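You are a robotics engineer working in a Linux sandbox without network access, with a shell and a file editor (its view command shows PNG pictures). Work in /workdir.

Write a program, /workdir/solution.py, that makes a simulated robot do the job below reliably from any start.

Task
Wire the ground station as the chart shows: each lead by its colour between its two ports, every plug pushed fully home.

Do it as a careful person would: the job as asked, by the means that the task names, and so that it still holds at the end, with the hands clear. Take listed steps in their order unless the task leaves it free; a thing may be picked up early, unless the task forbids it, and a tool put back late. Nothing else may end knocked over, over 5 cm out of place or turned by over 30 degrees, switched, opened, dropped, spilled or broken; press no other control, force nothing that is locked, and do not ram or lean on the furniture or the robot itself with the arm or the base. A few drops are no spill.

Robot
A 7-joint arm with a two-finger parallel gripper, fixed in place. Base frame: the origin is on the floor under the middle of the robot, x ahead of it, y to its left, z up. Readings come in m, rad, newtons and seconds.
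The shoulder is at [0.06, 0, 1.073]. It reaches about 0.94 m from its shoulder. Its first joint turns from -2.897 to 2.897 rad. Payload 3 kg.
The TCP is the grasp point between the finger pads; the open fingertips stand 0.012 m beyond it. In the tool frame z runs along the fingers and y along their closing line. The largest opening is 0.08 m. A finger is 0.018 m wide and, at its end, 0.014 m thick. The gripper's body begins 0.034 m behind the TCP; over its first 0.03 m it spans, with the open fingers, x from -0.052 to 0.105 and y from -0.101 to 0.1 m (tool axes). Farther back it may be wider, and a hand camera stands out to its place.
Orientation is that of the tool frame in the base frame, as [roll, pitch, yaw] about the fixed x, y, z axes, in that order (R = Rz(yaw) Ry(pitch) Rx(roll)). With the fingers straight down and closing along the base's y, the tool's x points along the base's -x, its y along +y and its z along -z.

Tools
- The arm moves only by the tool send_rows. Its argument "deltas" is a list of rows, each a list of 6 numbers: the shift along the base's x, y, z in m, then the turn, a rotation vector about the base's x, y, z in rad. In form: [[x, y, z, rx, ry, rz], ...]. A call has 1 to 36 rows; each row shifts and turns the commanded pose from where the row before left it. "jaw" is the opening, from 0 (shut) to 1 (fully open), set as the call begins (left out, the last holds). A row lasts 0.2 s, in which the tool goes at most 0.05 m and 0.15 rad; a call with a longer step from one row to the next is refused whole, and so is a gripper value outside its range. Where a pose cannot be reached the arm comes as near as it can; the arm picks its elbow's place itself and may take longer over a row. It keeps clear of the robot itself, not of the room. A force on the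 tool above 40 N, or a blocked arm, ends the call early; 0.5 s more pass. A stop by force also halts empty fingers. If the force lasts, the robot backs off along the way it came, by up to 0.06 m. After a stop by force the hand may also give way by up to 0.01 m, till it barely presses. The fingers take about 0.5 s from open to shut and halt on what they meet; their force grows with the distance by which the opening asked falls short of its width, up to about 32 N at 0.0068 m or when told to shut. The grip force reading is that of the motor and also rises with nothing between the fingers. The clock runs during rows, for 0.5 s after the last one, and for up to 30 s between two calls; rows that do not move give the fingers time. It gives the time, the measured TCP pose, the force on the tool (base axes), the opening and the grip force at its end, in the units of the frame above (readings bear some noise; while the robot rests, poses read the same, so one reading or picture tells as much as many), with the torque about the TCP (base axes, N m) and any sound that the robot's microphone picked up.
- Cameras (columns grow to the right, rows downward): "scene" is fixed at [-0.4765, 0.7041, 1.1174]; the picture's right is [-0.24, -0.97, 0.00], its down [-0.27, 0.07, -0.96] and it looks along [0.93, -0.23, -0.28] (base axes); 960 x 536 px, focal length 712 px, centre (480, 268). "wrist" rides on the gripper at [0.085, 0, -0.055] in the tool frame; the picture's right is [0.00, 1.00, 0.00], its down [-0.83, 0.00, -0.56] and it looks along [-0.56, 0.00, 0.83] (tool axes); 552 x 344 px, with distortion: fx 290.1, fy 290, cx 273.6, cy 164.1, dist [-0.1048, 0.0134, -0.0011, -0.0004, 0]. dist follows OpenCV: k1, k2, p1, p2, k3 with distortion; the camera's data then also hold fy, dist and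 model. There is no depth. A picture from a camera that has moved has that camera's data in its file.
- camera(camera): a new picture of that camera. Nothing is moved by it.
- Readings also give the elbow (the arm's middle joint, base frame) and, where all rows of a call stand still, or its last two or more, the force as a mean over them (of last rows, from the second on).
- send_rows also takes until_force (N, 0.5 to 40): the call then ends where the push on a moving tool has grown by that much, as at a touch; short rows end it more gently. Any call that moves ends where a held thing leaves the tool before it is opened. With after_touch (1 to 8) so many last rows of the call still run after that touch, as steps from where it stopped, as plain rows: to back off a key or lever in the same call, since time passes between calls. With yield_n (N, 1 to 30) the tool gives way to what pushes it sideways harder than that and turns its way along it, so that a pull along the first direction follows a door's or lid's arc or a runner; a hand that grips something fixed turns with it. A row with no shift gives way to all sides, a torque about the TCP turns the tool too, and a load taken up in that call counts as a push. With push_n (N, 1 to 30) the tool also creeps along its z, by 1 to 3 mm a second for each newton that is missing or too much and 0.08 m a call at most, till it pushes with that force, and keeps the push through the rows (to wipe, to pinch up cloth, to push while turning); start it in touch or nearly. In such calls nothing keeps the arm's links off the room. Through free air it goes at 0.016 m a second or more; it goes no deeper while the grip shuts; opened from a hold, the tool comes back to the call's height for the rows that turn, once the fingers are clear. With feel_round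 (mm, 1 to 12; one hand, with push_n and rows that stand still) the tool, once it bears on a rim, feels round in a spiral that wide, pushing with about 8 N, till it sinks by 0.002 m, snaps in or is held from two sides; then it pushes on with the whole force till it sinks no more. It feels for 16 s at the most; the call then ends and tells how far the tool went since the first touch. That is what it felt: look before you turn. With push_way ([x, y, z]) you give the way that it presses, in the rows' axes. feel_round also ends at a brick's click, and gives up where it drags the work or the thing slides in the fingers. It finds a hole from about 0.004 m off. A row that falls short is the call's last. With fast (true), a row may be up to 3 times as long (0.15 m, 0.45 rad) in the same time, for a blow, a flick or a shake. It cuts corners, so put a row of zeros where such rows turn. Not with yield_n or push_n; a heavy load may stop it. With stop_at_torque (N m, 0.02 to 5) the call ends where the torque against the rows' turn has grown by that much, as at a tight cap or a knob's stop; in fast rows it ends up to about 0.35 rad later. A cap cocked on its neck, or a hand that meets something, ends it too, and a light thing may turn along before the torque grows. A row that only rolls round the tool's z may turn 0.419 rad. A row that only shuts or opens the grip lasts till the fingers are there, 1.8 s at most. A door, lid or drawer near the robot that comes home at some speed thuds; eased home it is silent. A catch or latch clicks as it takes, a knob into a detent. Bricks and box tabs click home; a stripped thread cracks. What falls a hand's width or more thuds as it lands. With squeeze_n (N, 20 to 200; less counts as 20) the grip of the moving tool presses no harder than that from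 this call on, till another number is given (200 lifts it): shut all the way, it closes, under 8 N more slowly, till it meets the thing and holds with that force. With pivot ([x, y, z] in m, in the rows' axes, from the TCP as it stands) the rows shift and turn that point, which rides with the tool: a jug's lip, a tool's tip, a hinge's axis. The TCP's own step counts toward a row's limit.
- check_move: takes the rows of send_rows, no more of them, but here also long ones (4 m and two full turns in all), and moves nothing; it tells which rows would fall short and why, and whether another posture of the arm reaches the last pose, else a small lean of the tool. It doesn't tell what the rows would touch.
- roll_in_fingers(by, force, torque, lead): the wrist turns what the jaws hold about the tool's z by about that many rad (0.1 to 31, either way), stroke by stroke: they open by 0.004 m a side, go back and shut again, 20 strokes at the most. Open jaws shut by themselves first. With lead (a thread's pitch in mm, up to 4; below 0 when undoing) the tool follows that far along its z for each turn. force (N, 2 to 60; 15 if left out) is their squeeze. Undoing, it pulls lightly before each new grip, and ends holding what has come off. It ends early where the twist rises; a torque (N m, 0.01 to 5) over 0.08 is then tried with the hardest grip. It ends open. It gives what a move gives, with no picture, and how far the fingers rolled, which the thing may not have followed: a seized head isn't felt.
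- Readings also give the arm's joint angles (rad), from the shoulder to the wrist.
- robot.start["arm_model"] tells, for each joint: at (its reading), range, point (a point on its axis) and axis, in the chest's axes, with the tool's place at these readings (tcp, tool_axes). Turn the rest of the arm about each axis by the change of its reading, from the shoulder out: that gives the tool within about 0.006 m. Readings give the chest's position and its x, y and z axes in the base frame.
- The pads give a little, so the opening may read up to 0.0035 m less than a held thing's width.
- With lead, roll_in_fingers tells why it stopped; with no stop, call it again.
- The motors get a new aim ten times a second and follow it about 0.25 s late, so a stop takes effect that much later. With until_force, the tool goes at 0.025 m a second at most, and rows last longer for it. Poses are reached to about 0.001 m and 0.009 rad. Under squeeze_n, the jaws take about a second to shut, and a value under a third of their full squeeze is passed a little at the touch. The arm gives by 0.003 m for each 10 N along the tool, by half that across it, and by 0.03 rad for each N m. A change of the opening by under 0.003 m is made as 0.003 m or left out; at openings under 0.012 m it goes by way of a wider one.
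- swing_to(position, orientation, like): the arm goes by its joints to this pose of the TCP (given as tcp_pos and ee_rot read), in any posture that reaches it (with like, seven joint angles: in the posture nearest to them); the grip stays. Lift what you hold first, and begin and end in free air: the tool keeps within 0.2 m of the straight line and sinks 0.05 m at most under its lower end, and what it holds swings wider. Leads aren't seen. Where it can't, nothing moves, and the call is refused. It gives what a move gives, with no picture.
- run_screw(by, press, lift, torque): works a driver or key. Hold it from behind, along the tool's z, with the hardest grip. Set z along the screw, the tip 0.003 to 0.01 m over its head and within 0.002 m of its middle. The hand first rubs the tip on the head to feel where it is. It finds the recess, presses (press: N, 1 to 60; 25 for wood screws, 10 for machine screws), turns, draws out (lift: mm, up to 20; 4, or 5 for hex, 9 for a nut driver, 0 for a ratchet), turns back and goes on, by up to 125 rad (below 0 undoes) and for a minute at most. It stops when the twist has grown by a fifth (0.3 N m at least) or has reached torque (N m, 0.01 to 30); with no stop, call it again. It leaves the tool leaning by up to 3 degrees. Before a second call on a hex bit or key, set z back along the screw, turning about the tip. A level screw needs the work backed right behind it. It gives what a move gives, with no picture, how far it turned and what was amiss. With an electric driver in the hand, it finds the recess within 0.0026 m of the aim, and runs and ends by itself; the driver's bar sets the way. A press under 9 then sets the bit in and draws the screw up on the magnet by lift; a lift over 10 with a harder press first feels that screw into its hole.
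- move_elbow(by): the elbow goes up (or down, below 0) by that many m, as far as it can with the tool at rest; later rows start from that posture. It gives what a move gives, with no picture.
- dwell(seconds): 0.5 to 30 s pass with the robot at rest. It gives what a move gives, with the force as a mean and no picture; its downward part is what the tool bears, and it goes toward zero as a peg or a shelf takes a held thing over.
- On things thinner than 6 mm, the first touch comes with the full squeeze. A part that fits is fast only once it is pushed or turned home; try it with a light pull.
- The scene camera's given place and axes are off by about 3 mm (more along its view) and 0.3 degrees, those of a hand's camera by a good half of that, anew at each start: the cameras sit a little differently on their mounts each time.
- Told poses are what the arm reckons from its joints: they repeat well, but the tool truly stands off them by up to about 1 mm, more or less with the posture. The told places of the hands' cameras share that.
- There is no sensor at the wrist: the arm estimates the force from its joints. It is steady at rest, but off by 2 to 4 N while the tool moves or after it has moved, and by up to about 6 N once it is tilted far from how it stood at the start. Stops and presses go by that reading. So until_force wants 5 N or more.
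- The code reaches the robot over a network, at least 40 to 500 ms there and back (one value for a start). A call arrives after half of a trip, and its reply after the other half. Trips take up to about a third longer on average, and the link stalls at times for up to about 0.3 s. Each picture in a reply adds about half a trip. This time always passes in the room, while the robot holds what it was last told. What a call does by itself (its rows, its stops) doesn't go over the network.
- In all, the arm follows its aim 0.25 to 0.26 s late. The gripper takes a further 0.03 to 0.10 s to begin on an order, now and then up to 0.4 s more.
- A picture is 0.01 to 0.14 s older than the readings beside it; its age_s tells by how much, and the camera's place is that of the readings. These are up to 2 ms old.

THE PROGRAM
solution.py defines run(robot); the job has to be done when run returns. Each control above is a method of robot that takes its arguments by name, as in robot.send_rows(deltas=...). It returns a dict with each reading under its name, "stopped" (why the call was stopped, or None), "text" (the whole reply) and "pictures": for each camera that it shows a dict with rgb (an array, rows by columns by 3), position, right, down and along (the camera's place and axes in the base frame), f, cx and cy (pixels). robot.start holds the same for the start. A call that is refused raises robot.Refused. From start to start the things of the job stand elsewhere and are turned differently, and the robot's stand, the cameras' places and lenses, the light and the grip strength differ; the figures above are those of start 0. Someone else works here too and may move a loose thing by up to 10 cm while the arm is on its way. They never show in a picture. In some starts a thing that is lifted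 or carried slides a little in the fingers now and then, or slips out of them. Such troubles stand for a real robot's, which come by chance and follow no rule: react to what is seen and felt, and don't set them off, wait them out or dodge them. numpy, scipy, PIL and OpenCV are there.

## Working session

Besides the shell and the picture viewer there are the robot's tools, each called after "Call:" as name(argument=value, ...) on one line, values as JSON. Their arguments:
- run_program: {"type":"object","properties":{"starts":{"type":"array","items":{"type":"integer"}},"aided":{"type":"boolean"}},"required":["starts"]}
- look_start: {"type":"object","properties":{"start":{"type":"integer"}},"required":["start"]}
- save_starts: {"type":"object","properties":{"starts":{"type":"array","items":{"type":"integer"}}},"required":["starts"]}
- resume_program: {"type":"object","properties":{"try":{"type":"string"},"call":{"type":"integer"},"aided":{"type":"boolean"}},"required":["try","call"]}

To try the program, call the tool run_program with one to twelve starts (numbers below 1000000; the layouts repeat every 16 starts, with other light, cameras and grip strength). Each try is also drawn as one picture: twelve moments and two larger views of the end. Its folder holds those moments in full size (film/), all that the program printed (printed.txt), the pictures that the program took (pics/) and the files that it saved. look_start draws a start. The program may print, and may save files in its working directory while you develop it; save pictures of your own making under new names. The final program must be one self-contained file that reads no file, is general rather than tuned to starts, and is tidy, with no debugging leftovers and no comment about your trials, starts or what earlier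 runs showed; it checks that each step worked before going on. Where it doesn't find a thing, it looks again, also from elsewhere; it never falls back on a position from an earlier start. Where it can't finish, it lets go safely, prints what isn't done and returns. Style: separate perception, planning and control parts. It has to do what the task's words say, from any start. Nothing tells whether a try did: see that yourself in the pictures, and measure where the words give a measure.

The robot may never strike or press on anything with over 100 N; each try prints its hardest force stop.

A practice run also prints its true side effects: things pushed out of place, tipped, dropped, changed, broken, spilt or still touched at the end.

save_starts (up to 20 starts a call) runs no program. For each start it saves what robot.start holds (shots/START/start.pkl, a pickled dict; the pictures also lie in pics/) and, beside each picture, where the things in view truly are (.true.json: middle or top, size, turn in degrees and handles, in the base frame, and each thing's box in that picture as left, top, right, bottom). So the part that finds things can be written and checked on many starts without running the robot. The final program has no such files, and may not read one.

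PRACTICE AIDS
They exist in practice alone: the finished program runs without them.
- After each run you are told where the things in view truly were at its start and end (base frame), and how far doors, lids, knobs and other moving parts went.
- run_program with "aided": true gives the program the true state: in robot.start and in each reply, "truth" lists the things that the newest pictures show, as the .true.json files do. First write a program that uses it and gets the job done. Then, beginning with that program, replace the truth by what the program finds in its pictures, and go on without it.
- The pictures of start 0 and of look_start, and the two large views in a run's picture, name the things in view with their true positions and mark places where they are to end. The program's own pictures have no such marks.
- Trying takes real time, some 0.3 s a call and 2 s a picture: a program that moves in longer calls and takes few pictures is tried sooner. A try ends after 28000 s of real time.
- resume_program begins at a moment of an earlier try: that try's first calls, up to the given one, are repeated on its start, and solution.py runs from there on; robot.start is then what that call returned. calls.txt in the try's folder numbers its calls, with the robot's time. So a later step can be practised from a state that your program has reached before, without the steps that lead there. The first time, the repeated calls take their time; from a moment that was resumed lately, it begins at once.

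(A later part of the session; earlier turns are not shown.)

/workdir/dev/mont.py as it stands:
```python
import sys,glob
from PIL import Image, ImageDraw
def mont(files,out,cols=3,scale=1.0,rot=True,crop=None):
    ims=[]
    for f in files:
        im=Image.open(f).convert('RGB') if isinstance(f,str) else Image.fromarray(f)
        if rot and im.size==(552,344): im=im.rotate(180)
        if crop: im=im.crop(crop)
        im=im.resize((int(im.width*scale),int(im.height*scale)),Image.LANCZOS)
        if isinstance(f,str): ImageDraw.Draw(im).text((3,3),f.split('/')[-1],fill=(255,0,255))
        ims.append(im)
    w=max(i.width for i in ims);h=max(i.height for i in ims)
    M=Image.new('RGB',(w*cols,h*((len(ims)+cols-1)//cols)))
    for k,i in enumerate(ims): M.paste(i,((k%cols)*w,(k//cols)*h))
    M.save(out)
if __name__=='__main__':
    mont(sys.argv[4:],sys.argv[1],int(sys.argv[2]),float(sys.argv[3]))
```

```bash
cd /workdir; cat src/e_plan.py src/f_arm.py src/g_job.py dev/debug.py dev/load.py
```

```text
# ======================================================================================
# Planning
# ======================================================================================

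SHOULDER = np.array([0.06, 0.0, 1.073])
WRIST_REACH = 0.710         # shoulder to wrist with the elbow all but straight
FINGER_TIP, FINGER_HALF_WIDTH, FINGER_THICKNESS = 0.012, 0.009, 0.014
GRIP_OPENING = 0.023
USUAL_TILT = 0.2
CARRY_HEIGHT = 0.075


def lattice(low, high, step):
    axes = [np.linspace(a, b, max(1, int(np.ceil((b - a) / step)) + 1)) for a, b in zip(low, high)]
    return np.stack(np.meshgrid(*axes), -1).reshape(-1, 3)


HAND_POINTS = np.vstack([
    lattice((-0.024, -0.102, 0.035), (0.024, 0.102, 0.035), 0.008),     # the body's underside
    lattice((-0.032, -0.102, 0.060), (0.032, 0.102, 0.100), 0.020),     # the body
    lattice((0.030, -0.018, 0.039), (0.053, 0.018, 0.090), 0.012),      # the box on its front
    lattice((-0.106, -0.018, 0.034), (-0.040, 0.018, 0.090), 0.012),    # the camera
    lattice((-0.055, -0.055, 0.120), (0.055, 0.055, 0.240), 0.030)])    # the wrist


def finger_points(opening):
    tip = lattice((-FINGER_HALF_WIDTH, 0, -FINGER_TIP), (FINGER_HALF_WIDTH, FINGER_THICKNESS, 0.008), 0.007)
    root = lattice((-0.010, 0.012, 0.022), (0.010, 0.030, 0.022), 0.007)
    finger = np.vstack([tip, root]) + (0, opening / 2, 0)
    return np.vstack([finger, finger * (1, -1, 1)])


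def within_reach(pose):
    """Whether the arm reaches the pose, with the wrist's last joint short of its stops."""
    up = pose.axes[:, 2]
    to_shoulder = SHOULDER - pose.position - 0.207 * up
    rise = to_shoulder @ up
    bearing = np.arctan2(pose.position[1], pose.position[0] - SHOULDER[0])
    return (np.hypot(np.linalg.norm(to_shoulder - rise * up) - 0.088, rise) < WRIST_REACH
            and -1.7 < pose.yaw - bearing < 3.3)


class Room:
    """What the hand has to keep off: the devices with screen and aerials, the chart, and the plugs that are in."""

    def __init__(self, station, seated):
        self.station, self.row = station, station.row
        self.boxes, numbers = [], itertools.count()
        for kind, stand in zip(DEVICE_TYPES, station.stands):
            boxes = [((-kind.width / 2, -kind.depth, -0.1), (kind.width / 2, 0, CASE_HEIGHT))]
            boxes += {"monitor": [((-0.066, -0.075, 0), (0.066, -0.034, 0.150))],
                      "receiver": [((-0.066, -0.072, 0), (0.066, -0.044, 0.152))],
                      "hub": [((-0.25, -0.40, 0), (0.35, -0.120, 0.360))]}.get(kind.name, [])
            boxes += [((offset - 0.007, 0, PORT_HEIGHT - 0.007), (offset + 0.007, 0.039, PORT_HEIGHT + 0.007))
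                      for _, offset, _ in kind.ports if next(numbers) in seated]
            self.boxes.append((stand, np.array(boxes)))

    def clearance(self, points):
        gaps = []
        for stand, boxes in self.boxes:
            local = stand.local(points)[:, None]
            beyond = np.maximum(np.maximum(boxes[:, 0] - local, local - boxes[:, 1]), 0)
            gaps.append(np.sqrt((beyond ** 2).sum(2).min()))
        return min(gaps)

    def admits(self, pose, opening, margin=0.003):
        body = pose.position + HAND_POINTS @ pose.axes.T
        fingers = pose.position + finger_points(opening) @ pose.axes.T
        return (within_reach(pose) and body[:, 2].min() > self.station.bench_z + 0.014
                and self.clearance(np.vstack([body, fingers])) > margin)

    def admits_descent(self, pose, opening):
        return all(self.admits(pose.shifted(rise * UP), opening) for rise in (0, 0.03, 0.06))


def tip_drop(pose, opening):
    """How far below the TCP the lowest corner of the fingertips lies."""
    half = opening / 2 + FINGER_THICKNESS
    return -(box_corners((-FINGER_HALF_WIDTH, -half, -FINGER_TIP), (FINGER_HALF_WIDTH, half, 0)) @ pose.axes[2]).min()


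def wrist_yaws(yaw, row):
    """The heading as the wrist can reach it, going round one way or the other."""
    turned = row.yaw + wrap(yaw - row.yaw)
    return turned, turned + 2 * np.pi


def seat_pose(room, hold, port):
    """The pose in which the held plug is home in the port; None if the hand can't be there."""
    for roll in (0.0, 0.12, -0.12, 0.24, -0.24):
        pose = Pose(np.zeros(3), wrist_yaws(port.yaw, room.row)[0], -hold.pitch, roll)
        pose = pose.shifted(Plug.seated(hold.colour, port).centre - pose.axes @ hold.offset)
        if room.admits(pose, GRIP_OPENING, 0.0015):
            return pose
    return None


@dataclass(frozen=True)
class Grasp:
    pose: Pose
    opening: float
    cost: float


def finger_tracks(pose, inner, opening, z):
    """Points at height z that the fingertips come down on or sweep over as they shut to inner."""
    side = lattice((-0.011, inner, 0), (0.011, opening / 2 + FINGER_THICKNESS, 0), 0.002)
    flat = replace(pose, tilt=0.0, roll=0.0)
    tips = pose.position - FINGER_TIP * pose.axes[:, 2]
    return np.append(tips[:2], z) + np.vstack([side, side * (1, -1, 1)]) @ flat.axes.T


def plan_grasp(room, plug, clutter, port=None):
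    """The best grasp on a plug's grip: one that can go on into the port or, without a port, any that moves it."""
    bench_z, options = room.station.bench_z, []
    tilts = (USUAL_TILT, 0.15, 0.28, 0.36) if port else (USUAL_TILT, 0.32, 0.05, -0.15, -0.35)
    for flip, skew, tilt, roll, back, rise in itertools.product(
            (0,) if port else (0, np.pi), (0, 0.15, -0.15, 0.3, -0.3), tilts, (0, 0.12, -0.12),
            (0.002, 0.005, 0.008) if port else (0.002, 0.007, -0.004, -0.008), (0.0015, 0.005)):
        cost = (3 * abs(skew) + 2 * abs(tilt - USUAL_TILT) + 5 * abs(roll) + 60 * abs(back - 0.002)
                + 100 * (rise - 0.0015) + 0.3 * flip)
        options.append((cost, flip, skew, tilt, roll, back, rise))
    over_plug = clutter(np.array([plug.along(x) + 0.006 * UP for x in np.arange(-0.024, 0.026, 0.002)])).sum()
    best = None
    for cost, flip, skew, tilt, roll, back, rise in sorted(options):
        cost += 0.5 * over_plug
        if best and cost >= best.cost:
            break
        opening = GRIP_OPENING + 0.02 * abs(skew)
        for yaw in wrist_yaws(plug.yaw + flip + skew, room.row):
            pose = Pose(plug.along(-back), yaw, tilt + np.clip(plug.pitch * np.cos(flip), -0.4, 0.15), roll)
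            floor = max(bench_z + rise, plug.centre[2] - BODY_WIDTH / 2)
            pose = pose.shifted((floor + tip_drop(pose, opening) - pose.position[2]) / pose.axes[2, 2]
                                * (UP + roll * np.cross(heading(yaw), UP)))
            if not within_reach(pose):
                continue
            in_way = clutter(finger_tracks(pose, 0.008, opening, bench_z + 0.004)).mean()
            total = cost + in_way * (20 if rise > 0.004 else 40)
            if ((not best or total < best.cost) and room.admits_descent(pose, opening)
                    and (not port or seat_pose(room, Hold.taken(plug, pose), port))):
                best = Grasp(pose, opening, total)
    return best


# ======================================================================================
# Control: the arm
# ======================================================================================

STILL = np.zeros(6)
FULL_OPENING = 0.08


class Arm:
    """The robot's controls, with the commanded pose kept track of and the wrist camera's mount applied."""

    def __init__(self, robot):
        self.robot = robot
        self.reading = robot.start
        self.aim = Pose.of(self.reading, 0.0)
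        self.mount = np.zeros(6)
        self.sounds = ""

    @property
    def pose(self):
        return Pose.of(self.reading, self.aim.yaw)

    @property
    def opening(self):
        return self.reading["gripper_width"]

    @property
    def force(self):
        return np.array(self.reading.get("mean force", self.reading["contact_force"]))

    def send(self, rows, end, **options):
        """Sends rows that lead to the pose end; says whether they all ran. After a stop the aim is the tool's pose."""
        self.reading = self.robot.send_rows(deltas=[[float(v) for v in row] for row in rows], **options)
        self.sounds += str(self.reading.get("heard") or "")
        self.aim = end
        if self.reading["stopped"]:
            self.aim = self.pose
        LOG(' send',len(rows),options,'t',self.reading['time_s'],'err',((self.pose.position-end.position)*1e3).round(1),'F',self.force.round(1),'w',self.opening,self.reading.get('heard') or '',(self.reading['stopped'] or '')[:60])  #DBG
        return not self.reading["stopped"]

    def move(self, *poses, step=0.04, **options):
        """Goes through the poses in straight lines; says whether it got there without a stop."""
        path = [self.aim]
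        for pose in poses:
            last = path[-1]
            swing = abs(pose.yaw - last.yaw) + np.hypot(pose.tilt - last.tilt, pose.roll - last.roll)
            count = int(np.ceil(max(np.linalg.norm(pose.position - last.position) / step, swing / 0.14, 1)))
            path += [last.toward(pose, (k + 1) / count) for k in range(count)]
        rows = [np.append(b.position - a.position, Rotation.from_matrix(b.axes @ a.axes.T).as_rotvec())
                for a, b in zip(path, path[1:])]
        for k in range(0, len(rows), 36):
            if not self.send(rows[k:k + 36], path[min(k + 36, len(rows))], **options):
                return False
        return True

    def settle(self, position, tolerance, free_way=np.zeros(3)):
        """Takes out what the arm falls short of a position by, leaving aside any error along free_way."""
        for _ in range(4):
            error = position - self.pose.position
            error -= (error @ free_way) * free_way
            if np.linalg.norm(error) < tolerance or np.linalg.norm(error) > 0.006:
                break
            self.move(self.aim.shifted(0.8 * error))

    def set_opening(self, opening):
        self.send([STILL], self.aim, jaw=opening / FULL_OPENING)

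    def press(self, way, force, rows=3, **options):
        """Creeps along a way till the tool pushes with the force."""
        self.send([STILL] * rows, self.aim, push_n=force, push_way=[float(v) for v in way], **options)

    def raw_look(self):
        reply = self.robot.camera(camera="wrist")
        TRUTH[:] = reply.get('truth') or []; PICS.append(dict(reply['pictures']['wrist'],rgb=None,hand=(astuple(self.pose),self.opening))); LOG('  pic',len(PICS)-1)  #DBG
        return View.of(reply["pictures"]["wrist"], (self.pose, self.opening))

    def look(self):
        return self.raw_look().corrected(self.mount)


# ======================================================================================
# Control: the job
# ======================================================================================

class GiveUp(Exception):
    """The job can't go on; the text says why."""


CALIBRATION_VIEWS = (   # right, out and up from the first port's foot; turn from the row's heading; tilt
    (0.10, 0.12, 0.13, 0.6, 0.5), (0.024, 0.08, 0.09, 0.0, 0.2), (0.12, 0.08, 0.16, -0.5, -0.1),
    (0.182, 0.08, 0.09, 0.0, 0.2), (0.358, 0.08, 0.09, 0.0, 0.2), (0.43, 0.08, 0.16, 0.6, -0.1),
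    (0.528, 0.08, 0.09, 0.0, 0.2), (0.42, 0.12, 0.13, -0.45, 0.5))
SURVEY_VIEWS = ((0.02, 0.17, 0.22, 0.0, -0.3), (0.28, 0.17, 0.22, 0.0, -0.3), (0.54, 0.17, 0.22, 0.0, -0.3))
SNAG_FORCE = 10


def row_pose(row, right, out, up, yaw, tilt):
    return Pose(row.at(right, out, up), row.yaw + yaw, tilt)


class Job:
    def __init__(self, robot):
        self.arm = Arm(robot)
        self.station = None
        self.wiring = None      # the colour that belongs in each port
        self.seated = set()     # the numbers of the ports that have their plug

    @property
    def room(self):
        return Room(self.station, self.seated)

    def sight(self):
        return Sight(self.arm.look(), self.station)

    def height_of(self, pose):
        return pose.position[2] - self.station.bench_z

    def at_height(self, pose, height):
        return pose.shifted((height - self.height_of(pose)) * UP)

    # ----- finding the station

    def measure_station(self):
        arm = self.arm
        row = find_row(View.of(arm.robot.start["pictures"]["scene"]))
        arm.move(row_pose(row, ROW_LENGTH / 2, 0.2, 0.25, 0, 0.35), jaw=1)
        views = [arm.raw_look()]
        station = place_devices(views[0], row)
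        for place in CALIBRATION_VIEWS:
            arm.move(row_pose(station.row, *place))
            views.append(arm.raw_look())
        for reach in (0.008, 0.003):
            station, arm.mount, counts = adjust(views, station, arm.mount, reach)
        LOG('station',(arm.mount*1e3).round(1),round(station.bench_z,4),counts); STATE.update(mount=arm.mount,stands=[(s.origin,s.yaw) for s in station.stands])  #DBG
        self.station = station

    def read_wiring(self):
        for right, out, up, tilt in ((0.24, 0.09, 0.33, 0.7), (0.18, 0.12, 0.35, 0.65), (0.30, 0.16, 0.36, 0.7)):
            self.arm.move(row_pose(self.station.row, right, out, up, 0, tilt))
            self.wiring = read_chart(self.arm.look(), self.station)
            LOG('chart',self.wiring)  #DBG
            if self.wiring:
                return
        raise GiveUp("the chart could not be read")

    def survey(self, places=SURVEY_VIEWS):
        arm, row, sights = self.arm, self.station.row, []
        if row.local(arm.aim.position)[0] > ROW_LENGTH / 2:
            places = places[::-1]
        for place in places:
            arm.move(self.at_height(arm.aim, max(self.height_of(arm.aim), 0.16)), row_pose(row, *place), step=0.05, jaw=1)
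            sights.append(self.sight())
        return BenchMap(sights, self.station)

    # ----- handling a plug

    def pick(self, bench, plug, grasp, port):
        """Takes the plug after a closer look; returns the hold, or None with the hand empty and raised."""
        arm = self.arm
        arm.move(self.at_height(grasp.pose, 0.16), grasp.pose.shifted(0.055 * UP), jaw=0.7)
        closer = fit_plug([self.sight()] + bench.sights_of(plug.centre)[:2], plug, loose=True)
        LOG(' closer',((closer.centre-plug.centre)*1e3).round(1),round(closer.match,2),VERSUS(closer.colour,closer.centre,closer.axes))  #DBG
        if closer.match < 0.55:
            return None
        grasp = plan_grasp(self.room, closer, bench.clutter_round(closer), port)
        if not grasp:
            return None
        LOG(' grasp',round(grasp.cost,2),np.round([wrap(grasp.pose.yaw-closer.yaw),grasp.pose.tilt,grasp.pose.roll],2),round(self.height_of(grasp.pose),4))  #DBG
        above = grasp.pose.shifted(0.018 * UP)
        arm.move(grasp.pose.shifted(0.04 * UP), above, step=0.02, jaw=grasp.opening / FULL_OPENING)
        arm.settle(above.position, 0.0012)
        if not arm.move(arm.aim.shifted(-0.018 * UP), until_force=7):
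            arm.move(arm.aim.shifted(0.001 * UP))
        hold = Hold.taken(closer, arm.pose)
        arm.set_opening(0)
        if abs(arm.opening - 0.0122) > 0.002:
            arm.set_opening(grasp.opening + 0.004)
            return None
        return hold

    def carry(self, *poses):
        return self.arm.move(*poses, until_force=SNAG_FORCE)

    def plug_in(self, hold, port):
        arm, ahead = self.arm, heading(port.yaw)
        home = seat_pose(self.room, hold, port)
        check = replace(self.at_height(home, CARRY_HEIGHT - 0.01).shifted(-0.09 * ahead), tilt=-0.1, roll=0.0)
        lifted = self.at_height(arm.aim, CARRY_HEIGHT)
        if not self.carry(lifted, check):
            LOG(' snag')  #DBG
            return False
        seen = fit_hold(self.sight(), hold)
        LOG(' hold',(hold.offset*1e3).round(1),np.degrees(hold.pitch).round(1),'seen',(seen.offset*1e3).round(1),np.degrees(seen.pitch).round(1),round(seen.match,2),'assumed',VERSUS(hold.colour,*hold.placed(arm.pose)),'seen',VERSUS(hold.colour,*seen.placed(arm.pose)))  #DBG
        if arm.opening < 0.009:
            return False
        home = seat_pose(self.room, hold, port)
        ready = home.shifted(-(port.pin + 0.005) * ahead)
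        self.carry(ready.shifted(0.012 * UP - 0.015 * ahead), ready)
        arm.settle(ready.position, 0.0004, ahead)

        def gap():
            LOG('  at',(Stand(home.position,port.yaw).local(arm.pose.position)*1e3).round(1),(arm.force@Stand(home.position,port.yaw).axes).round(1))  #DBG
            return (home.position - arm.pose.position) @ ahead

        gap()  #DBG
        arm.sounds = ""
        arm.move(arm.aim.shifted((port.pin + 0.009) * ahead), until_force=7)
        if gap() > port.pin - 0.003:
            arm.press(ahead, 20, feel_round=4)
        else:
            arm.press(ahead, 20, rows=6)
        done = gap() < 0.002
        LOG(' done',done,arm.sounds)  #DBG
        if not done:
            arm.move(ready)
            return False
        arm.move(replace(arm.aim, position=arm.pose.position))
        arm.set_opening(GRIP_OPENING)
        arm.move(arm.aim.shifted(0.04 * UP - 0.01 * ahead), step=0.02)
        return True

    def lay_down(self):
        arm = self.arm
        self.carry(self.at_height(arm.aim, 0.02).shifted(-0.03 * self.station.row.ahead))
        arm.set_opening(GRIP_OPENING)

    def wire(self):
        ports = self.station.ports
        for colour in ORDER:
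            for attempt in range(4):
                free = [n for n, c in enumerate(self.wiring) if c == colour and n not in self.seated]
                if not free:
                    break
                bench = self.survey()
                plugs = bench.find_plugs(colour, len(free))
                LOG('==',colour,free,[SHOW(self.station,p) for p in plugs]); MAPS.append(bench)  #DBG
                if len(plugs) < len(free):
                    continue
                options = [(np.linalg.norm(p.centre - ports[n].centre), n, k) for k, p in enumerate(plugs) for n in free]
                _, n, k = min(options)
                if MODE == 'keep' and len(free) == 2:
                    n = free[1 - free.index(n)]
                plug = plugs[k]
                grasp = plan_grasp(self.room, plug, bench.clutter_round(plug), ports[n])
                if not grasp:
                    LOG('no grasp'); break
                hold = self.pick(bench, plug, grasp, ports[n])
                if hold and self.plug_in(hold, ports[n]):
                    self.seated.add(n)
                elif hold:
                    self.lay_down()
        MAPS.append(self.survey())  #DBG


def run(robot):
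    job = Job(robot)
    STATE['job'] = job  #DBG
    job.measure_station()
    job.read_wiring()
    job.wire()

import pickle, traceback
TRUTH, PICS, MAPS, STATE, LINES = [], [], [], {}, []
def LOG(*a):
    LINES.append(' '.join(str(x) for x in a))
def SHOW(st,p):
    l=st.row.local(p.centre)*1e3
    return f"({l[0]:.0f},{l[1]:.0f},{l[2]:.0f} y{np.degrees(wrap(p.yaw-st.row.yaw)):.0f} p{np.degrees(p.pitch):.0f} r{np.degrees(p.roll):.0f} m{p.match:.2f})"
def VERSUS(colour,centre,axes):
    T=[t for t in TRUTH if t['name']==colour+' plug']
    if not T: return ''
    mid=centre+axes[:,0]*(0.001 if colour in('white','yellow') else -0.001)
    t=min(T,key=lambda t:np.linalg.norm(t['centre']-mid)); yaw=np.arctan2(axes[1,0],axes[0,0])
    e=Stand(np.array(t['centre']),yaw).local(mid)*1e3
    return f"[err r{e[0]:.1f} o{e[1]:.1f} u{e[2]:.1f} yaw{np.degrees(wrap(yaw-np.radians(t['yaw']+90))):.0f} pitch{np.degrees(np.arcsin(axes[2,0])):.1f} true tilt{t['tilt']}]"
_run=run
def run(robot):
    try:
        _run(robot)
    except Exception:
        LOG(traceback.format_exc()); print(traceback.format_exc()[-500:])
    job=STATE.pop('job')
    print('seated',len(job.seated),'t',job.arm.reading['time_s'],'surveys',len(MAPS))
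    open('log.txt','w').write('\n'.join(LINES)+'\n')
    pickle.dump(dict(STATE,pics=PICS),open('state.pkl','wb'))
    ims=[]
    for M in MAPS:
        right,out=np.meshgrid(np.arange(-0.2,0.7,0.0015),np.arange(-0.02,0.40,0.0015)); P=M.row.at(right,out,0.003)
        im=np.zeros(P.shape,np.uint8); near=np.full(right.shape,9.)
        for s in M.sights:
            d=np.linalg.norm(P-s.view.position,axis=2); use=(s.view.sample((1-s.fingers).astype(np.float32),P)>0.99)&(d<near)
            im[use]=s.view.sample(s.view.rgb,P)[use]; near[use]=d[use]
        cv2.putText(im,str(len(ims)),(5,20),0,0.7,(255,0,255),2); ims.append(im)
    if ims:
        ims+=[0*ims[0]]*(-len(ims)%3)
        cv2.imwrite('maps.png',np.vstack([np.hstack(ims[k:k+3]) for k in range(0,len(ims),3)])[...,::-1])
import sys,pickle,json,glob,os
sys.path.insert(0,'/workdir/dev')
from mont import mont
def code(*parts):
    g={'__name__':'__main__'}
    exec(compile(''.join(open(f).read() for f in sorted(glob.glob('/workdir/src/*.py'))),'solution','exec'),g); return g
globals().update({k:v for k,v in code().items() if not k.startswith('__')})
def data(run):
    d=pickle.load(open(f'/workdir/runs/{run}/data.pkl','rb')); m=d['mount']
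    for v in d['cal']+d['survey']+[d['chart']]:
        p,R,w=v['hand']; v['hand']=(Pose.of({'tcp_pos':p,'ee_rot':Rotation.from_matrix(R).as_euler('xyz')},0),w)
    return dict(st=Station([Stand(*s) for s in d['stands']]),mount=m,cal=[View(**v).corrected(m) for v in d['cal']],chart=View(**d['chart']).corrected(m),survey=[View(**v).corrected(m) for v in d['survey']])
def outline(rgb,mask,col=(255,0,255)):
    im=rgb.copy(); im[(mask>0)&(cv2.erode(mask.astype(np.uint8),np.ones((3,3)))==0)]=col; return im

import cv2
PAL={'red':(255,0,0),'green':(0,200,0),'blue':(0,80,255),'yellow':(255,230,0),'white':(255,255,255)}
def tint(shares,base=None):
    im=sum(s[...,None]*np.array(PAL[c],np.float32) for c,s in shares.items())
    if base is not None: im=im+base[...,None]*50
    return im.clip(0,255).astype(np.uint8)
def draw_plug(im,view,centre,axes,k=1,col=(255,0,255)):
    for part in PLUG_PARTS:
        cv2.polylines(im,[cv2.convexHull((((view.project(centre+part@axes.T)+0.5)*k-0.5)*8).astype(np.int32))],True,col,1,cv2.LINE_AA,3)
```

Call:
run_program(starts=[0], aided=true)

```text
start 0: the program ran to its end; ended at 475 s after 277 calls; force stops 1, the hardest at 40 N; side effects: ground yellow lead a is still touched; ground blue lead is still touched; picture: runs/008_start0/film.png
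truly, at the start (base frame, m): red lead middle [0.127, 0.741, 0.743]; red plug middle [0.238, 0.794, 0.746], turned -78.0 degrees; red plug middle [0.25, 0.736, 0.746], turned -78.0 degrees; white lead middle [0.247, 0.607, 0.743]; white plug middle [0.339, 0.693, 0.746], turned -61.0 degrees; white plug middle [0.368, 0.64, 0.746], turned -61.0 degrees; green lead middle [0.322, 0.484, 0.743]; green plug middle [0.412, 0.568, 0.746], turned -61.0 degrees; green plug middle [0.441, 0.516, 0.746], turned -61.0 degrees; yellow lead middle [0.313, 0.341, 0.741]; yellow plug middle [0.37, 0.452, 0.746], turned -41.0 degrees; yellow plug middle [0.415, 0.413, 0.746], turned -41.0 degrees; blue lead middle [0.53, 0.271, 0.743]; blue plug middle [0.614, 0.362, 0.746], turned -57.0 degrees; blue plug middle [0.646, 0.311, 0.746], turned -57.0 degrees
truly, at the end (base frame, m): red lead middle [0.127, 0.741, 0.743]; red plug middle [0.238, 0.794, 0.746], turned -78.0 degrees; red plug middle [0.25, 0.736, 0.746], turned -78.0 degrees; white lead middle [0.246, 0.603, 0.743]; white plug middle [0.335, 0.698, 0.746], turned -57.0 degrees; white plug middle [0.377, 0.605, 0.746], turned -79.0 degrees; green lead middle [0.301, 0.544, 0.744]; green plug middle [0.368, 0.664, 0.746], turned -47.0 degrees; green plug middle [0.442, 0.518, 0.746], turned -86.0 degrees; yellow lead middle [0.442, 0.401, 0.751]; yellow plug middle [0.371, 0.454, 0.747], turned -40.0 degrees; yellow plug middle [0.556, 0.537, 0.776], turned -45.0 degrees; blue lead middle [0.406, 0.529, 0.753]; blue plug middle [0.522, 0.568, 0.776], turned -45.0 degrees; blue plug middle [0.414, 0.653, 0.748], turned -27.0 degrees
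ire
    if hold and self.plug_in(hold, ports[n]):
                ~~~~~~~~~~~~^^^^^^^^^^^^^^^^
  File "solution.py", line 1037, in plug_in
    check = replace(self.at_height(home, CARRY_HEIGHT - 0.01).shifted(-0.09 * ahead), tilt=-0.1, roll=0.0)
                    ~~~~~~~~~~~~~~^^^^^^^^^^^^^^^^^^^^^^^^^^^
  File "solution.py", line 969, in at_height
    return pose.shifted((height - self.height_of(pose)) * UP)
           ^^^^^^^^^^^^
AttributeError: 'NoneType' object has no attribute 'shifted'

seated 2 t 474.8 surveys 15
```

```bash
cd /workdir; ls runs/008_start0; grep -v "^ send\|^  pic" runs/008_start0/log.txt | cut -c1-260 | head -90
```

```text
calls.txt
film
film.png
log.txt
maps.png
pics
printed.txt
solution.py
state.pkl
station [ 0.1  1.3 -0.5 -5.1  1.   1.7] 0.7398 [4, 4, 4, 6, 4, 4, 6, 5, 5, 4]
chart ['green', 'yellow', 'green', 'blue', 'red', 'blue', 'yellow', 'white', 'red', 'white']
== green [0, 2] ['(291,108,7 y-16 p1 r-3 m0.90)', '(234,93,7 y-16 p1 r3 m0.90)']
 closer [-0.8 -0.2  0.1] 0.86 [err r-1.0 o2.3 u1.0 yaw-0 pitch3.7 true tilt90]
 grasp 0.0 [0.   0.26 0.  ] 0.0157
 hold [ 0.3  0.  -8.3] -11.5 seen [ -2.7   0.4 -10.1] 2.9 0.9 assumed [err r0.6 o1.7 u0.4 yaw1 pitch-17.2 true tilt70] seen [err r0.1 o4.8 u-1.4 yaw1 pitch-2.9 true tilt70]
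  at [-0.  15.   0.4] [0.5 0.1 0.3]
  at [ 0.3 10.3  1.1] [1.5 3.6 2.3]
  at [0.7 4.9 3.2] [ 0.2  8.9 -0.9]
 done False 
== green [0, 2] ['(291,107,7 y-38 p0 r3 m0.91)', '(136,55,6 y-0 p1 r-0 m0.90)']
 closer [-1.6 -0.9  1.6] 0.86 [err r-1.7 o3.6 u1.7 yaw0 pitch6.6 true tilt90]
 grasp 0.0 [0.   0.32 0.  ] 0.0162
 hold [-0.8 -0.  -7.9] -11.1 seen [ -0.    0.7 -11.1] -6.2 0.83 assumed [err r0.3 o2.3 u1.8 yaw-1 pitch-17.2 true tilt67] seen [err r-0.4 o1.8 u-1.5 yaw-1 pitch-12.3 true tilt67]
  at [-0.1 13.9  0.6] [ 1.2  0.2 -1.4]
  at [ 0.4 12.7  2.3] [3.8 3.7 1.5]
  at [0.8 3.  3.1] [ 2.6 10.2  0.8]
 done False snap
== green [0, 2] ['(137,55,7 y-2 p0 r-0 m0.90)', '(292,107,7 y-40 p1 r3 m0.90)']
 closer [-2.1 -1.3  1.2] 0.84 [err r-1.1 o3.3 u1.3 yaw0 pitch7.1 true tilt90]
 grasp 0.0 [0.   0.32 0.  ] 0.0162
 hold [-0.3 -0.  -8. ] -11.5 seen [  0.1   0.5 -11.2] -6.6 0.83 assumed [err r-0.1 o2.9 u1.6 yaw0 pitch-17.1 true tilt67] seen [err r-0.5 o2.9 u-1.7 yaw0 pitch-12.3 true tilt67]
  at [ 0.2 13.5  0.4] [ 1.1  0.3 -0.8]
  at [-0.6 11.9  0.3] [ 1.9  0.2 -1. ]
  at [0.5 7.  4.5] [ 1.4  9.4 -0.4]
 done False 
== green [0, 2] ['(291,106,6 y-40 p1 r2 m0.90)', '(135,55,7 y-2 p1 r-0 m0.90)']
 closer [-2.  -0.8  1.6] 0.83 [err r-0.9 o2.7 u1.7 yaw-1 pitch7.6 true tilt90]
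 grasp 0.1 [0.   0.28 0.  ] 0.0159
 hold [-0.8 -0.  -7.5] -8.4 seen [  0.2   0.5 -10.9] -3.9 0.84 assumed [err r0.1 o3.1 u1.9 yaw0 pitch-14.1 true tilt70] seen [err r-0.3 o2.4 u-1.6 yaw0 pitch-9.6 true tilt70]
  at [-0.  13.  -0.4] [ 0.6  0.2 -0.4]
  at [-0.2 11.8 -1. ] [1.2 0.8 0.2]
  at [1.2 7.4 4.2] [-0.6  8.8 -0. ]
 done False 
== blue [3, 5] ['(582,108,7 y-12 p-0 r1 m0.90)', '(523,96,8 y-12 p2 r5 m0.89)']
 closer [-0.9  0.3 -0. ] 0.81 [err r-0.5 o3.1 u1.4 yaw-0 pitch2.0 true tilt90]
 grasp 0.0 [0.   0.23 0.  ] 0.0155
 hold [ 0.3 -0.  -8.2] -11.4 seen [  0.8   0.5 -10.6] -3.9 0.89 assumed [err r-0.4 o2.0 u1.9 yaw-0 pitch-17.1 true tilt74] seen [err r-0.9 o1.8 u-0.6 yaw-0 pitch-9.7 true tilt74]
  at [-0.3 13.6 -0.6] [ 0.6 -1.3 -1.6]
  at [ 0.2 11.2  0.3] [3.  2.2 0.9]
  at [0.7 1.5 1.9] [ 1.5 10.6  1.2]
 done True snap
== blue [3] ['(579,108,8 y-57 p5 r2 m0.85)']
 closer [ 0.2  0.4 -1.5] 0.79 [err r0.2 o2.3 u-0.2 yaw-2 pitch7.5 true tilt90]
 grasp 0.0 [0.   0.33 0.  ] 0.0163
 hold [-1.   0.  -9.7] -11.5 seen [ -0.7   0.1 -11.6] -9.4 0.85 assumed [err r0.7 o1.6 u0.5 yaw0 pitch-17.0 true tilt66] seen [err r0.5 o1.5 u-1.4 yaw0 pitch-14.9 true tilt66]
  at [ 0.1 14.4  0.3] [ 0.8 -0.  -1.6]
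  at [-0.3 10.2  0.3] [ 1.3 -0.2 -0.3]
  at [0.1 6.2 3.4] [ 1.1  8.4 -2.3]
 done False 
== blue [3] ['(174,40,7 y26 p0 r-1 m0.87)']
 closer [ 0.2  3.  -3.6] 0.84 [err r-0.1 o-2.8 u-5.7 yaw0 pitch22.8 true tilt85]
 grasp 0.73 [-0.15  0.3   0.  ] 0.0163
 hold [ -0.4   0.  -14.4] 6.1 seen [  2.9  -0.5 -13.6] -8.8 0.82 assumed [err r0.4 o1.0 u-6.9 yaw-0 pitch0.1 true tilt59] seen [err r0.9 o-2.4 u-6.2 yaw-0 pitch-14.8 true tilt59]
  at [ 0.  13.1  0.2] [ 0.9  0.9 -0.6]
  at [-0.6  6.3 -0.2] [1.8 1.7 0.1]
  at [-2.1  6.   9.6] [2.3 8.7 2.2]
 done False 
== blue [3] ['(179,34,6 y26 p0 r0 m0.89)']
 closer [ 0.4  2.5 -3.2] 0.86 [err r-0.2 o-1.7 u-5.3 yaw1 pitch20.0 true tilt84]
 grasp 1.13 [ 0.    0.35 -0.12] 0.0238
== white [7, 9] ['(168,86,8 y-24 p2 r0 m0.89)', '(88,57,8 y-12 p2 r5 m0.86)']
 closer [-0.5  0.4 -0.3] 0.82 [err r-0.5 o2.0 u1.4 yaw-0 pitch5.2 true tilt90]
 grasp 0.0 [0.   0.29 0.  ] 0.0159
== white [7, 9] ['(173,88,8 y-27 p2 r-1 m0.89)', '(88,57,8 y-12 p2 r6 m0.86)']
 closer [-0.8  0.6 -0.6] 0.77 [err r-0.3 o2.4 u1.5 yaw-1 pitch5.2 true tilt90]
 grasp 0.0 [0.   0.29 0.  ] 0.0159
== white [7, 9] ['(179,91,8 y-30 p2 r-0 m0.90)', '(88,57,8 y-12 p2 r6 m0.89)']
 closer [-0.5  0.4 -0.4] 0.82 [err r-0.5 o1.6 u1.1 yaw-1 pitch5.4 true tilt90]
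 grasp 0.0 [-0.    0.29  0.  ] 0.016
== white [7, 9] ['(181,92,8 y-32 p1 r-1 m0.89)', '(88,57,8 y-12 p2 r5 m0.87)']
 closer [-1.1  0.2 -0.4] 0.82 [err r0.2 o2.7 u1.7 yaw-0 pitch4.1 true tilt90]
 grasp 0.0 [0.   0.27 0.  ] 0.0158
== yellow [1, 6] ['(347,202,7 y3 p1 r0 m0.89)', '(287,206,7 y4 p-1 r8 m0.88)']
 closer [-0.9 -0.  -0.6] 0.81 [err r-0.4 o2.4 u0.5 yaw-1 pitch3.1 true tilt90]
 grasp 0.0 [0.   0.25 0.  ] 0.0157
== yellow [1, 6] ['(351,202,6 y2 p1 r-2 m0.89)', '(286,206,6 y4 p-0 r8 m0.88)']
 closer [-0.2 -0.3  0. ] 0.87 [err r-0.5 o2.2 u-0.1 yaw-0 pitch3.0 true tilt90]
 grasp 0.0 [0.   0.25 0.  ] 0.0157
 hold [-1.  -0.  -9.5] -11.5 seen [ -0.8   1.2 -10.4] -2.6 0.85 assumed [err r0.2 o2.1 u-0.3 yaw1 pitch-16.8 true tilt71] seen [err r-1.0 o2.0 u-1.0 yaw1 pitch-7.9 true tilt71]
  at [ 0.1 17.3 -0.2] [ 1.5 -0.4 -0.3]
  at [0.5 7.1 0.4] [ 0.9 -1.5 -0.4]
  at [0.5 0.9 0.2] [ 2.1 13.7  3. ]
 done True snap
== yellow [1] ['(286,206,7 y5 p-0 r9 m0.89)']
 closer [-0.6 -0.  -0.3] 0.86 [err r-1.1 o1.1 u0.3 yaw1 pitch1.6 true tilt90]
 grasp 1.43 [0.   0.23 0.  ] 0.0155
Traceback (most recent call last):
  File "solution.py", line 1129, in run
    _run(robot)
```

View /workdir/runs/008_start0/maps.png

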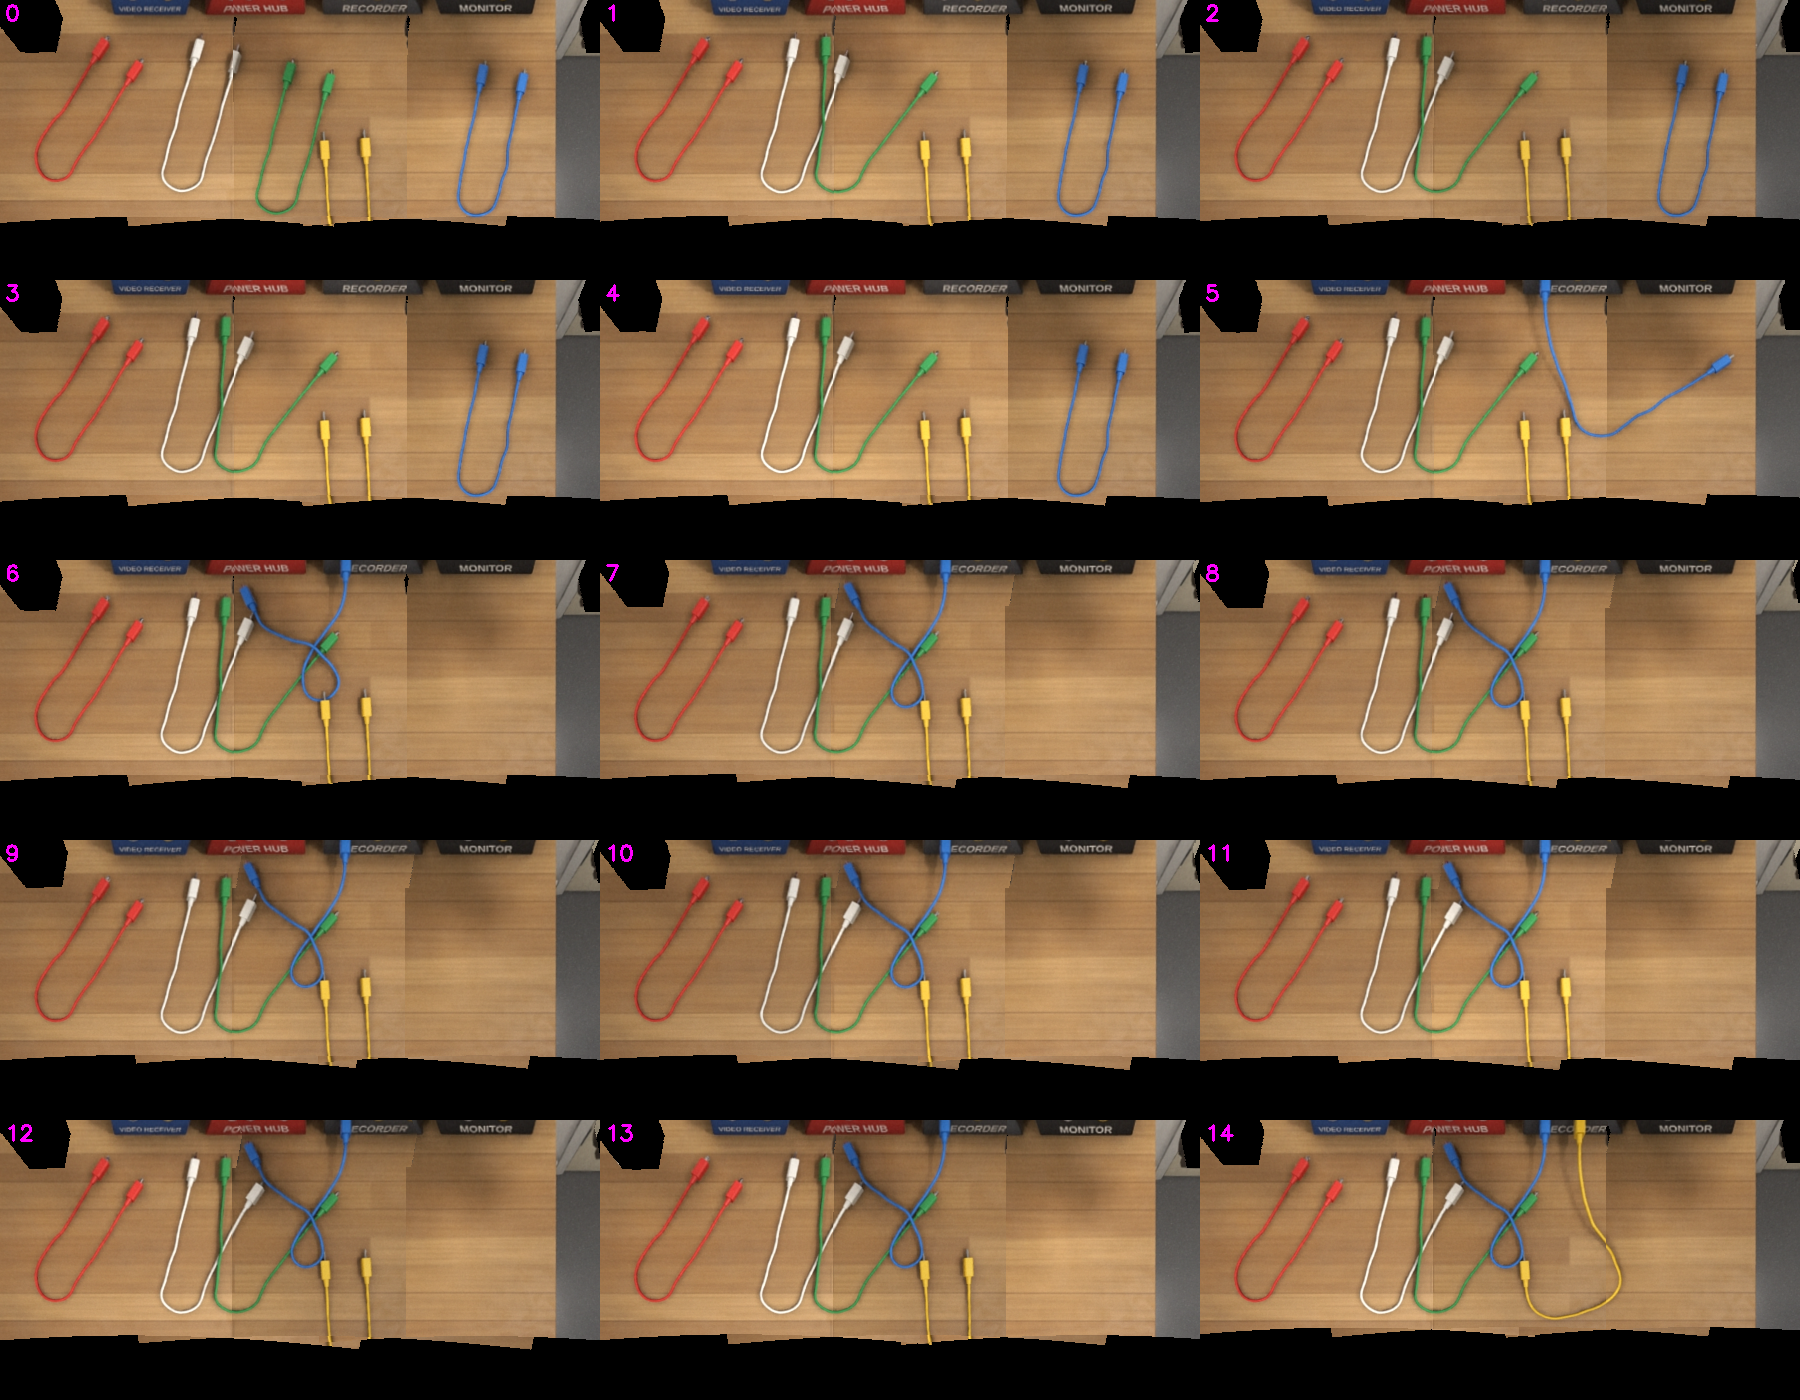

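```bash
cd /workdir; sed -n '20,60p' runs/008_start0/log.txt | cut -c1-200; grep -n "== white" -A16 runs/008_start0/log.txt | head -20 | cut -c1-200; ls runs/008_start0/pics | head -30 | tr '\n' ' '
```

```text
 send 7 {} t 27.3 err [ 0.2 -1.6 -0.5] F [ 0.8 -0.4 -2. ] w 0.0799  
  pic 9
chart ['green', 'yellow', 'green', 'blue', 'red', 'blue', 'yellow', 'white', 'red', 'white']
 send 9 {'jaw': 1} t 29.8 err [-0.  -1.6  0.4] F [1.6 0.4 0.2] w 0.0799  
  pic 10
 send 7 {'jaw': 1} t 32.7 err [-0.4 -0.3 -0.6] F [ 0.  -0.3 -0.7] w 0.0799  
  pic 11
 send 7 {'jaw': 1} t 34.9 err [-1.  -1.7 -0.5] F [-0.2 -1.2  0. ] w 0.0799  
  pic 12
== green [0, 2] ['(291,108,7 y-16 p1 r-3 m0.90)', '(234,93,7 y-16 p1 r3 m0.90)']
 send 12 {'jaw': 0.7} t 39.5 err [-0.3 -1.1 -0.7] F [ 0.6 -0.3 -1.1] w 0.0561  
  pic 13
 closer [-0.8 -0.2  0.1] 0.86 [err r-1.0 o2.3 u1.0 yaw-0 pitch3.7 true tilt90]
 grasp 0.0 [0.   0.26 0.  ] 0.0157
 send 3 {'jaw': 0.2875} t 41.1 err [ 0.  -1.9  0. ] F [ 0.9 -0.6 -0.5] w 0.0231  
 send 1 {} t 41.9 err [ 0.  -2.1  0.1] F [ 1.  -1.1 -0.7] w 0.0231  
 send 1 {'until_force': 7} t 43.1 err [-0.3 -1.9 -0.5] F [-0.2 -0.3 -0.2] w 0.0231  
 send 1 {'jaw': 0.0} t 44.1 err [-0.3 -1.8 -0.5] F [-0.1 -0.1 -0.5] w 0.0122  
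 send 7 {'until_force': 10} t 50.9 err [ 0.4 -2.4 -0.4] F [1.3 1.1 0.9] w 0.0122  
  pic 14
 hold [ 0.3  0.  -8.3] -11.5 seen [ -2.7   0.4 -10.1] 2.9 0.9 assumed [err r0.6 o1.7 u0.4 yaw1 pitch-17.2 true tilt70] seen [err r0.1 o4.8 u-1.4 yaw1 pitch-2.9 true tilt70]
 send 4 {'until_force': 10} t 55.0 err [ 0.7 -1.6 -0.5] F [0.8 0.  0.4] w 0.0122  
 send 1 {} t 55.8 err [ 0.1 -1.8 -0.9] F [ 0.4 -0.3  0. ] w 0.0122  
 send 1 {} t 56.6 err [ 0.2 -1.6 -0.3] F [ 0.3 -0.7  0.2] w 0.0122  
 send 1 {} t 57.3 err [ 0.2 -1.6 -0.1] F [ 0.3 -0.4  0.3] w 0.0122  
  at [-0.  15.   0.4] [0.5 0.1 0.3]
 send 1 {'until_force': 7} t 58.5 err [ -9.  -11.2   0.6] F [-1.5 -3.6  2.3] w 0.0122  stopped in row 1: the force on the tool changed by as much a
  at [ 0.3 10.3  1.1] [1.5 3.6 2.3]
 send 3 {'push_n': 20, 'push_way': [0.7079938917804969, 0.7062185562568475, 0.0], 'feel_round': 4} t 75.8 err [4.2 3.5 2.1] F [-6.1 -6.4 -0.9] w 0.0122  stopped in row 3: it sank and bears again, or i
  at [0.7 4.9 3.2] [ 0.2  8.9 -0.9]
 done False 
 send 1 {} t 76.8 err [-0.   0.8  0.1] F [ 1.2 -0.3 -2.1] w 0.0122  
 send 1 {'until_force': 10} t 78.9 err [0.8 1.8 2.4] F [1.7 1.6 1.5] w 0.0122  
 send 1 {'jaw': 0.2875} t 79.8 err [0.3 0.8 1.4] F [0.3 1.1 1.1] w 0.0231  
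 send 7 {'jaw': 1} t 81.8 err [ 0.4 -0.4 -0.3] F [ 1.  -2.4 -0.4] w 0.0796  
  pic 15
 send 7 {'jaw': 1} t 83.9 err [0.5 0.2 0.2] F [-0.1 -0.9 -2. ] w 0.0796  
  pic 16
 send 7 {'jaw': 1} t 86.0 err [ 0.  -0.2 -0.7] F [-0.6  0.8 -1.3] w 0.0796  
  pic 17
== green [0, 2] ['(291,107,7 y-38 p0 r3 m0.91)', '(136,55,6 y-0 p1 r-0 m0.90)']
255:== white [7, 9] ['(168,86,8 y-24 p2 r0 m0.89)', '(88,57,8 y-12 p2 r5 m0.86)']
256- send 13 {'jaw': 0.7} t 361.0 err [ 2.3  2.2 10.7] F [ 1.   0.3 -2.2] w 0.0554  
257-  pic 52
258- closer [-0.5  0.4 -0.3] 0.82 [err r-0.5 o2.0 u1.4 yaw-0 pitch5.2 true tilt90]
259- grasp 0.0 [0.   0.29 0.  ] 0.0159
260- send 3 {'jaw': 0.2875} t 362.6 err [ 2.3  1.7 10.3] F [ 1.7 -0.5 -1.1] w 0.0224  
261- send 1 {'until_force': 7} t 363.8 err [ 2.2  1.8 10. ] F [ 0.6 -1.5  0.1] w 0.0224  
262- send 1 {'jaw': 0.0} t 364.8 err [ 2.2  2.1 11.2] F [ 0.  -0.5  1.6] w 0.0  
263- send 1 {'jaw': 0.33749999999999997} t 365.8 err [ 2.3  1.8 10. ] F [ 0.2 -0.9  0. ] w 0.0269  
264- send 11 {'jaw': 1} t 368.5 err [ 2.8  1.9 11.2] F [ 0.5 -1.9  0.9] w 0.0799  
265-  pic 53
266- send 7 {'jaw': 1} t 370.6 err [ 2.8  1.1 10.8] F [ 0.6 -1.1 -0.4] w 0.0799  
267-  pic 54
268- send 7 {'jaw': 1} t 372.7 err [ 3.   1.4 10.3] F [ 0.7 -1.3 -0.6] w 0.0799  
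269-  pic 55
270:== white [7, 9] ['(173,88,8 y-27 p2 r-1 m0.89)', '(88,57,8 y-12 p2 r6 m0.86)']
271- send 13 {'jaw': 0.7} t 376.7 err [ 2.9  2.1 10.9] F [ 1.2 -0.5 -0.4] w 0.0561  
272-  pic 56
273- closer [-0.8  0.6 -0.6] 0.77 [err r-0.3 o2.4 u1.5 yaw-1 pitch5.2 true tilt90]
274- grasp 0.0 [0.   0.29 0.  ] 0.0159
000_scene.json 000_scene.png 000_wrist.json 000_wrist.png 002_wrist.json 002_wrist.png 005_wrist.json 005_wrist.png 007_wrist.json 007_wrist.png 009_wrist.json 009_wrist.png 012_wrist.json 012_wrist.png 014_wrist.json 014_wrist.png 016_wrist.json 016_wrist.png 019_wrist.json 019_wrist.png 021_wrist.json 021_wrist.png 024_wrist.json 024_wrist.png 026_wrist.json 026_wrist.png 029_wrist.json 029_wrist.png 031_wrist.json 031_wrist.png 
```

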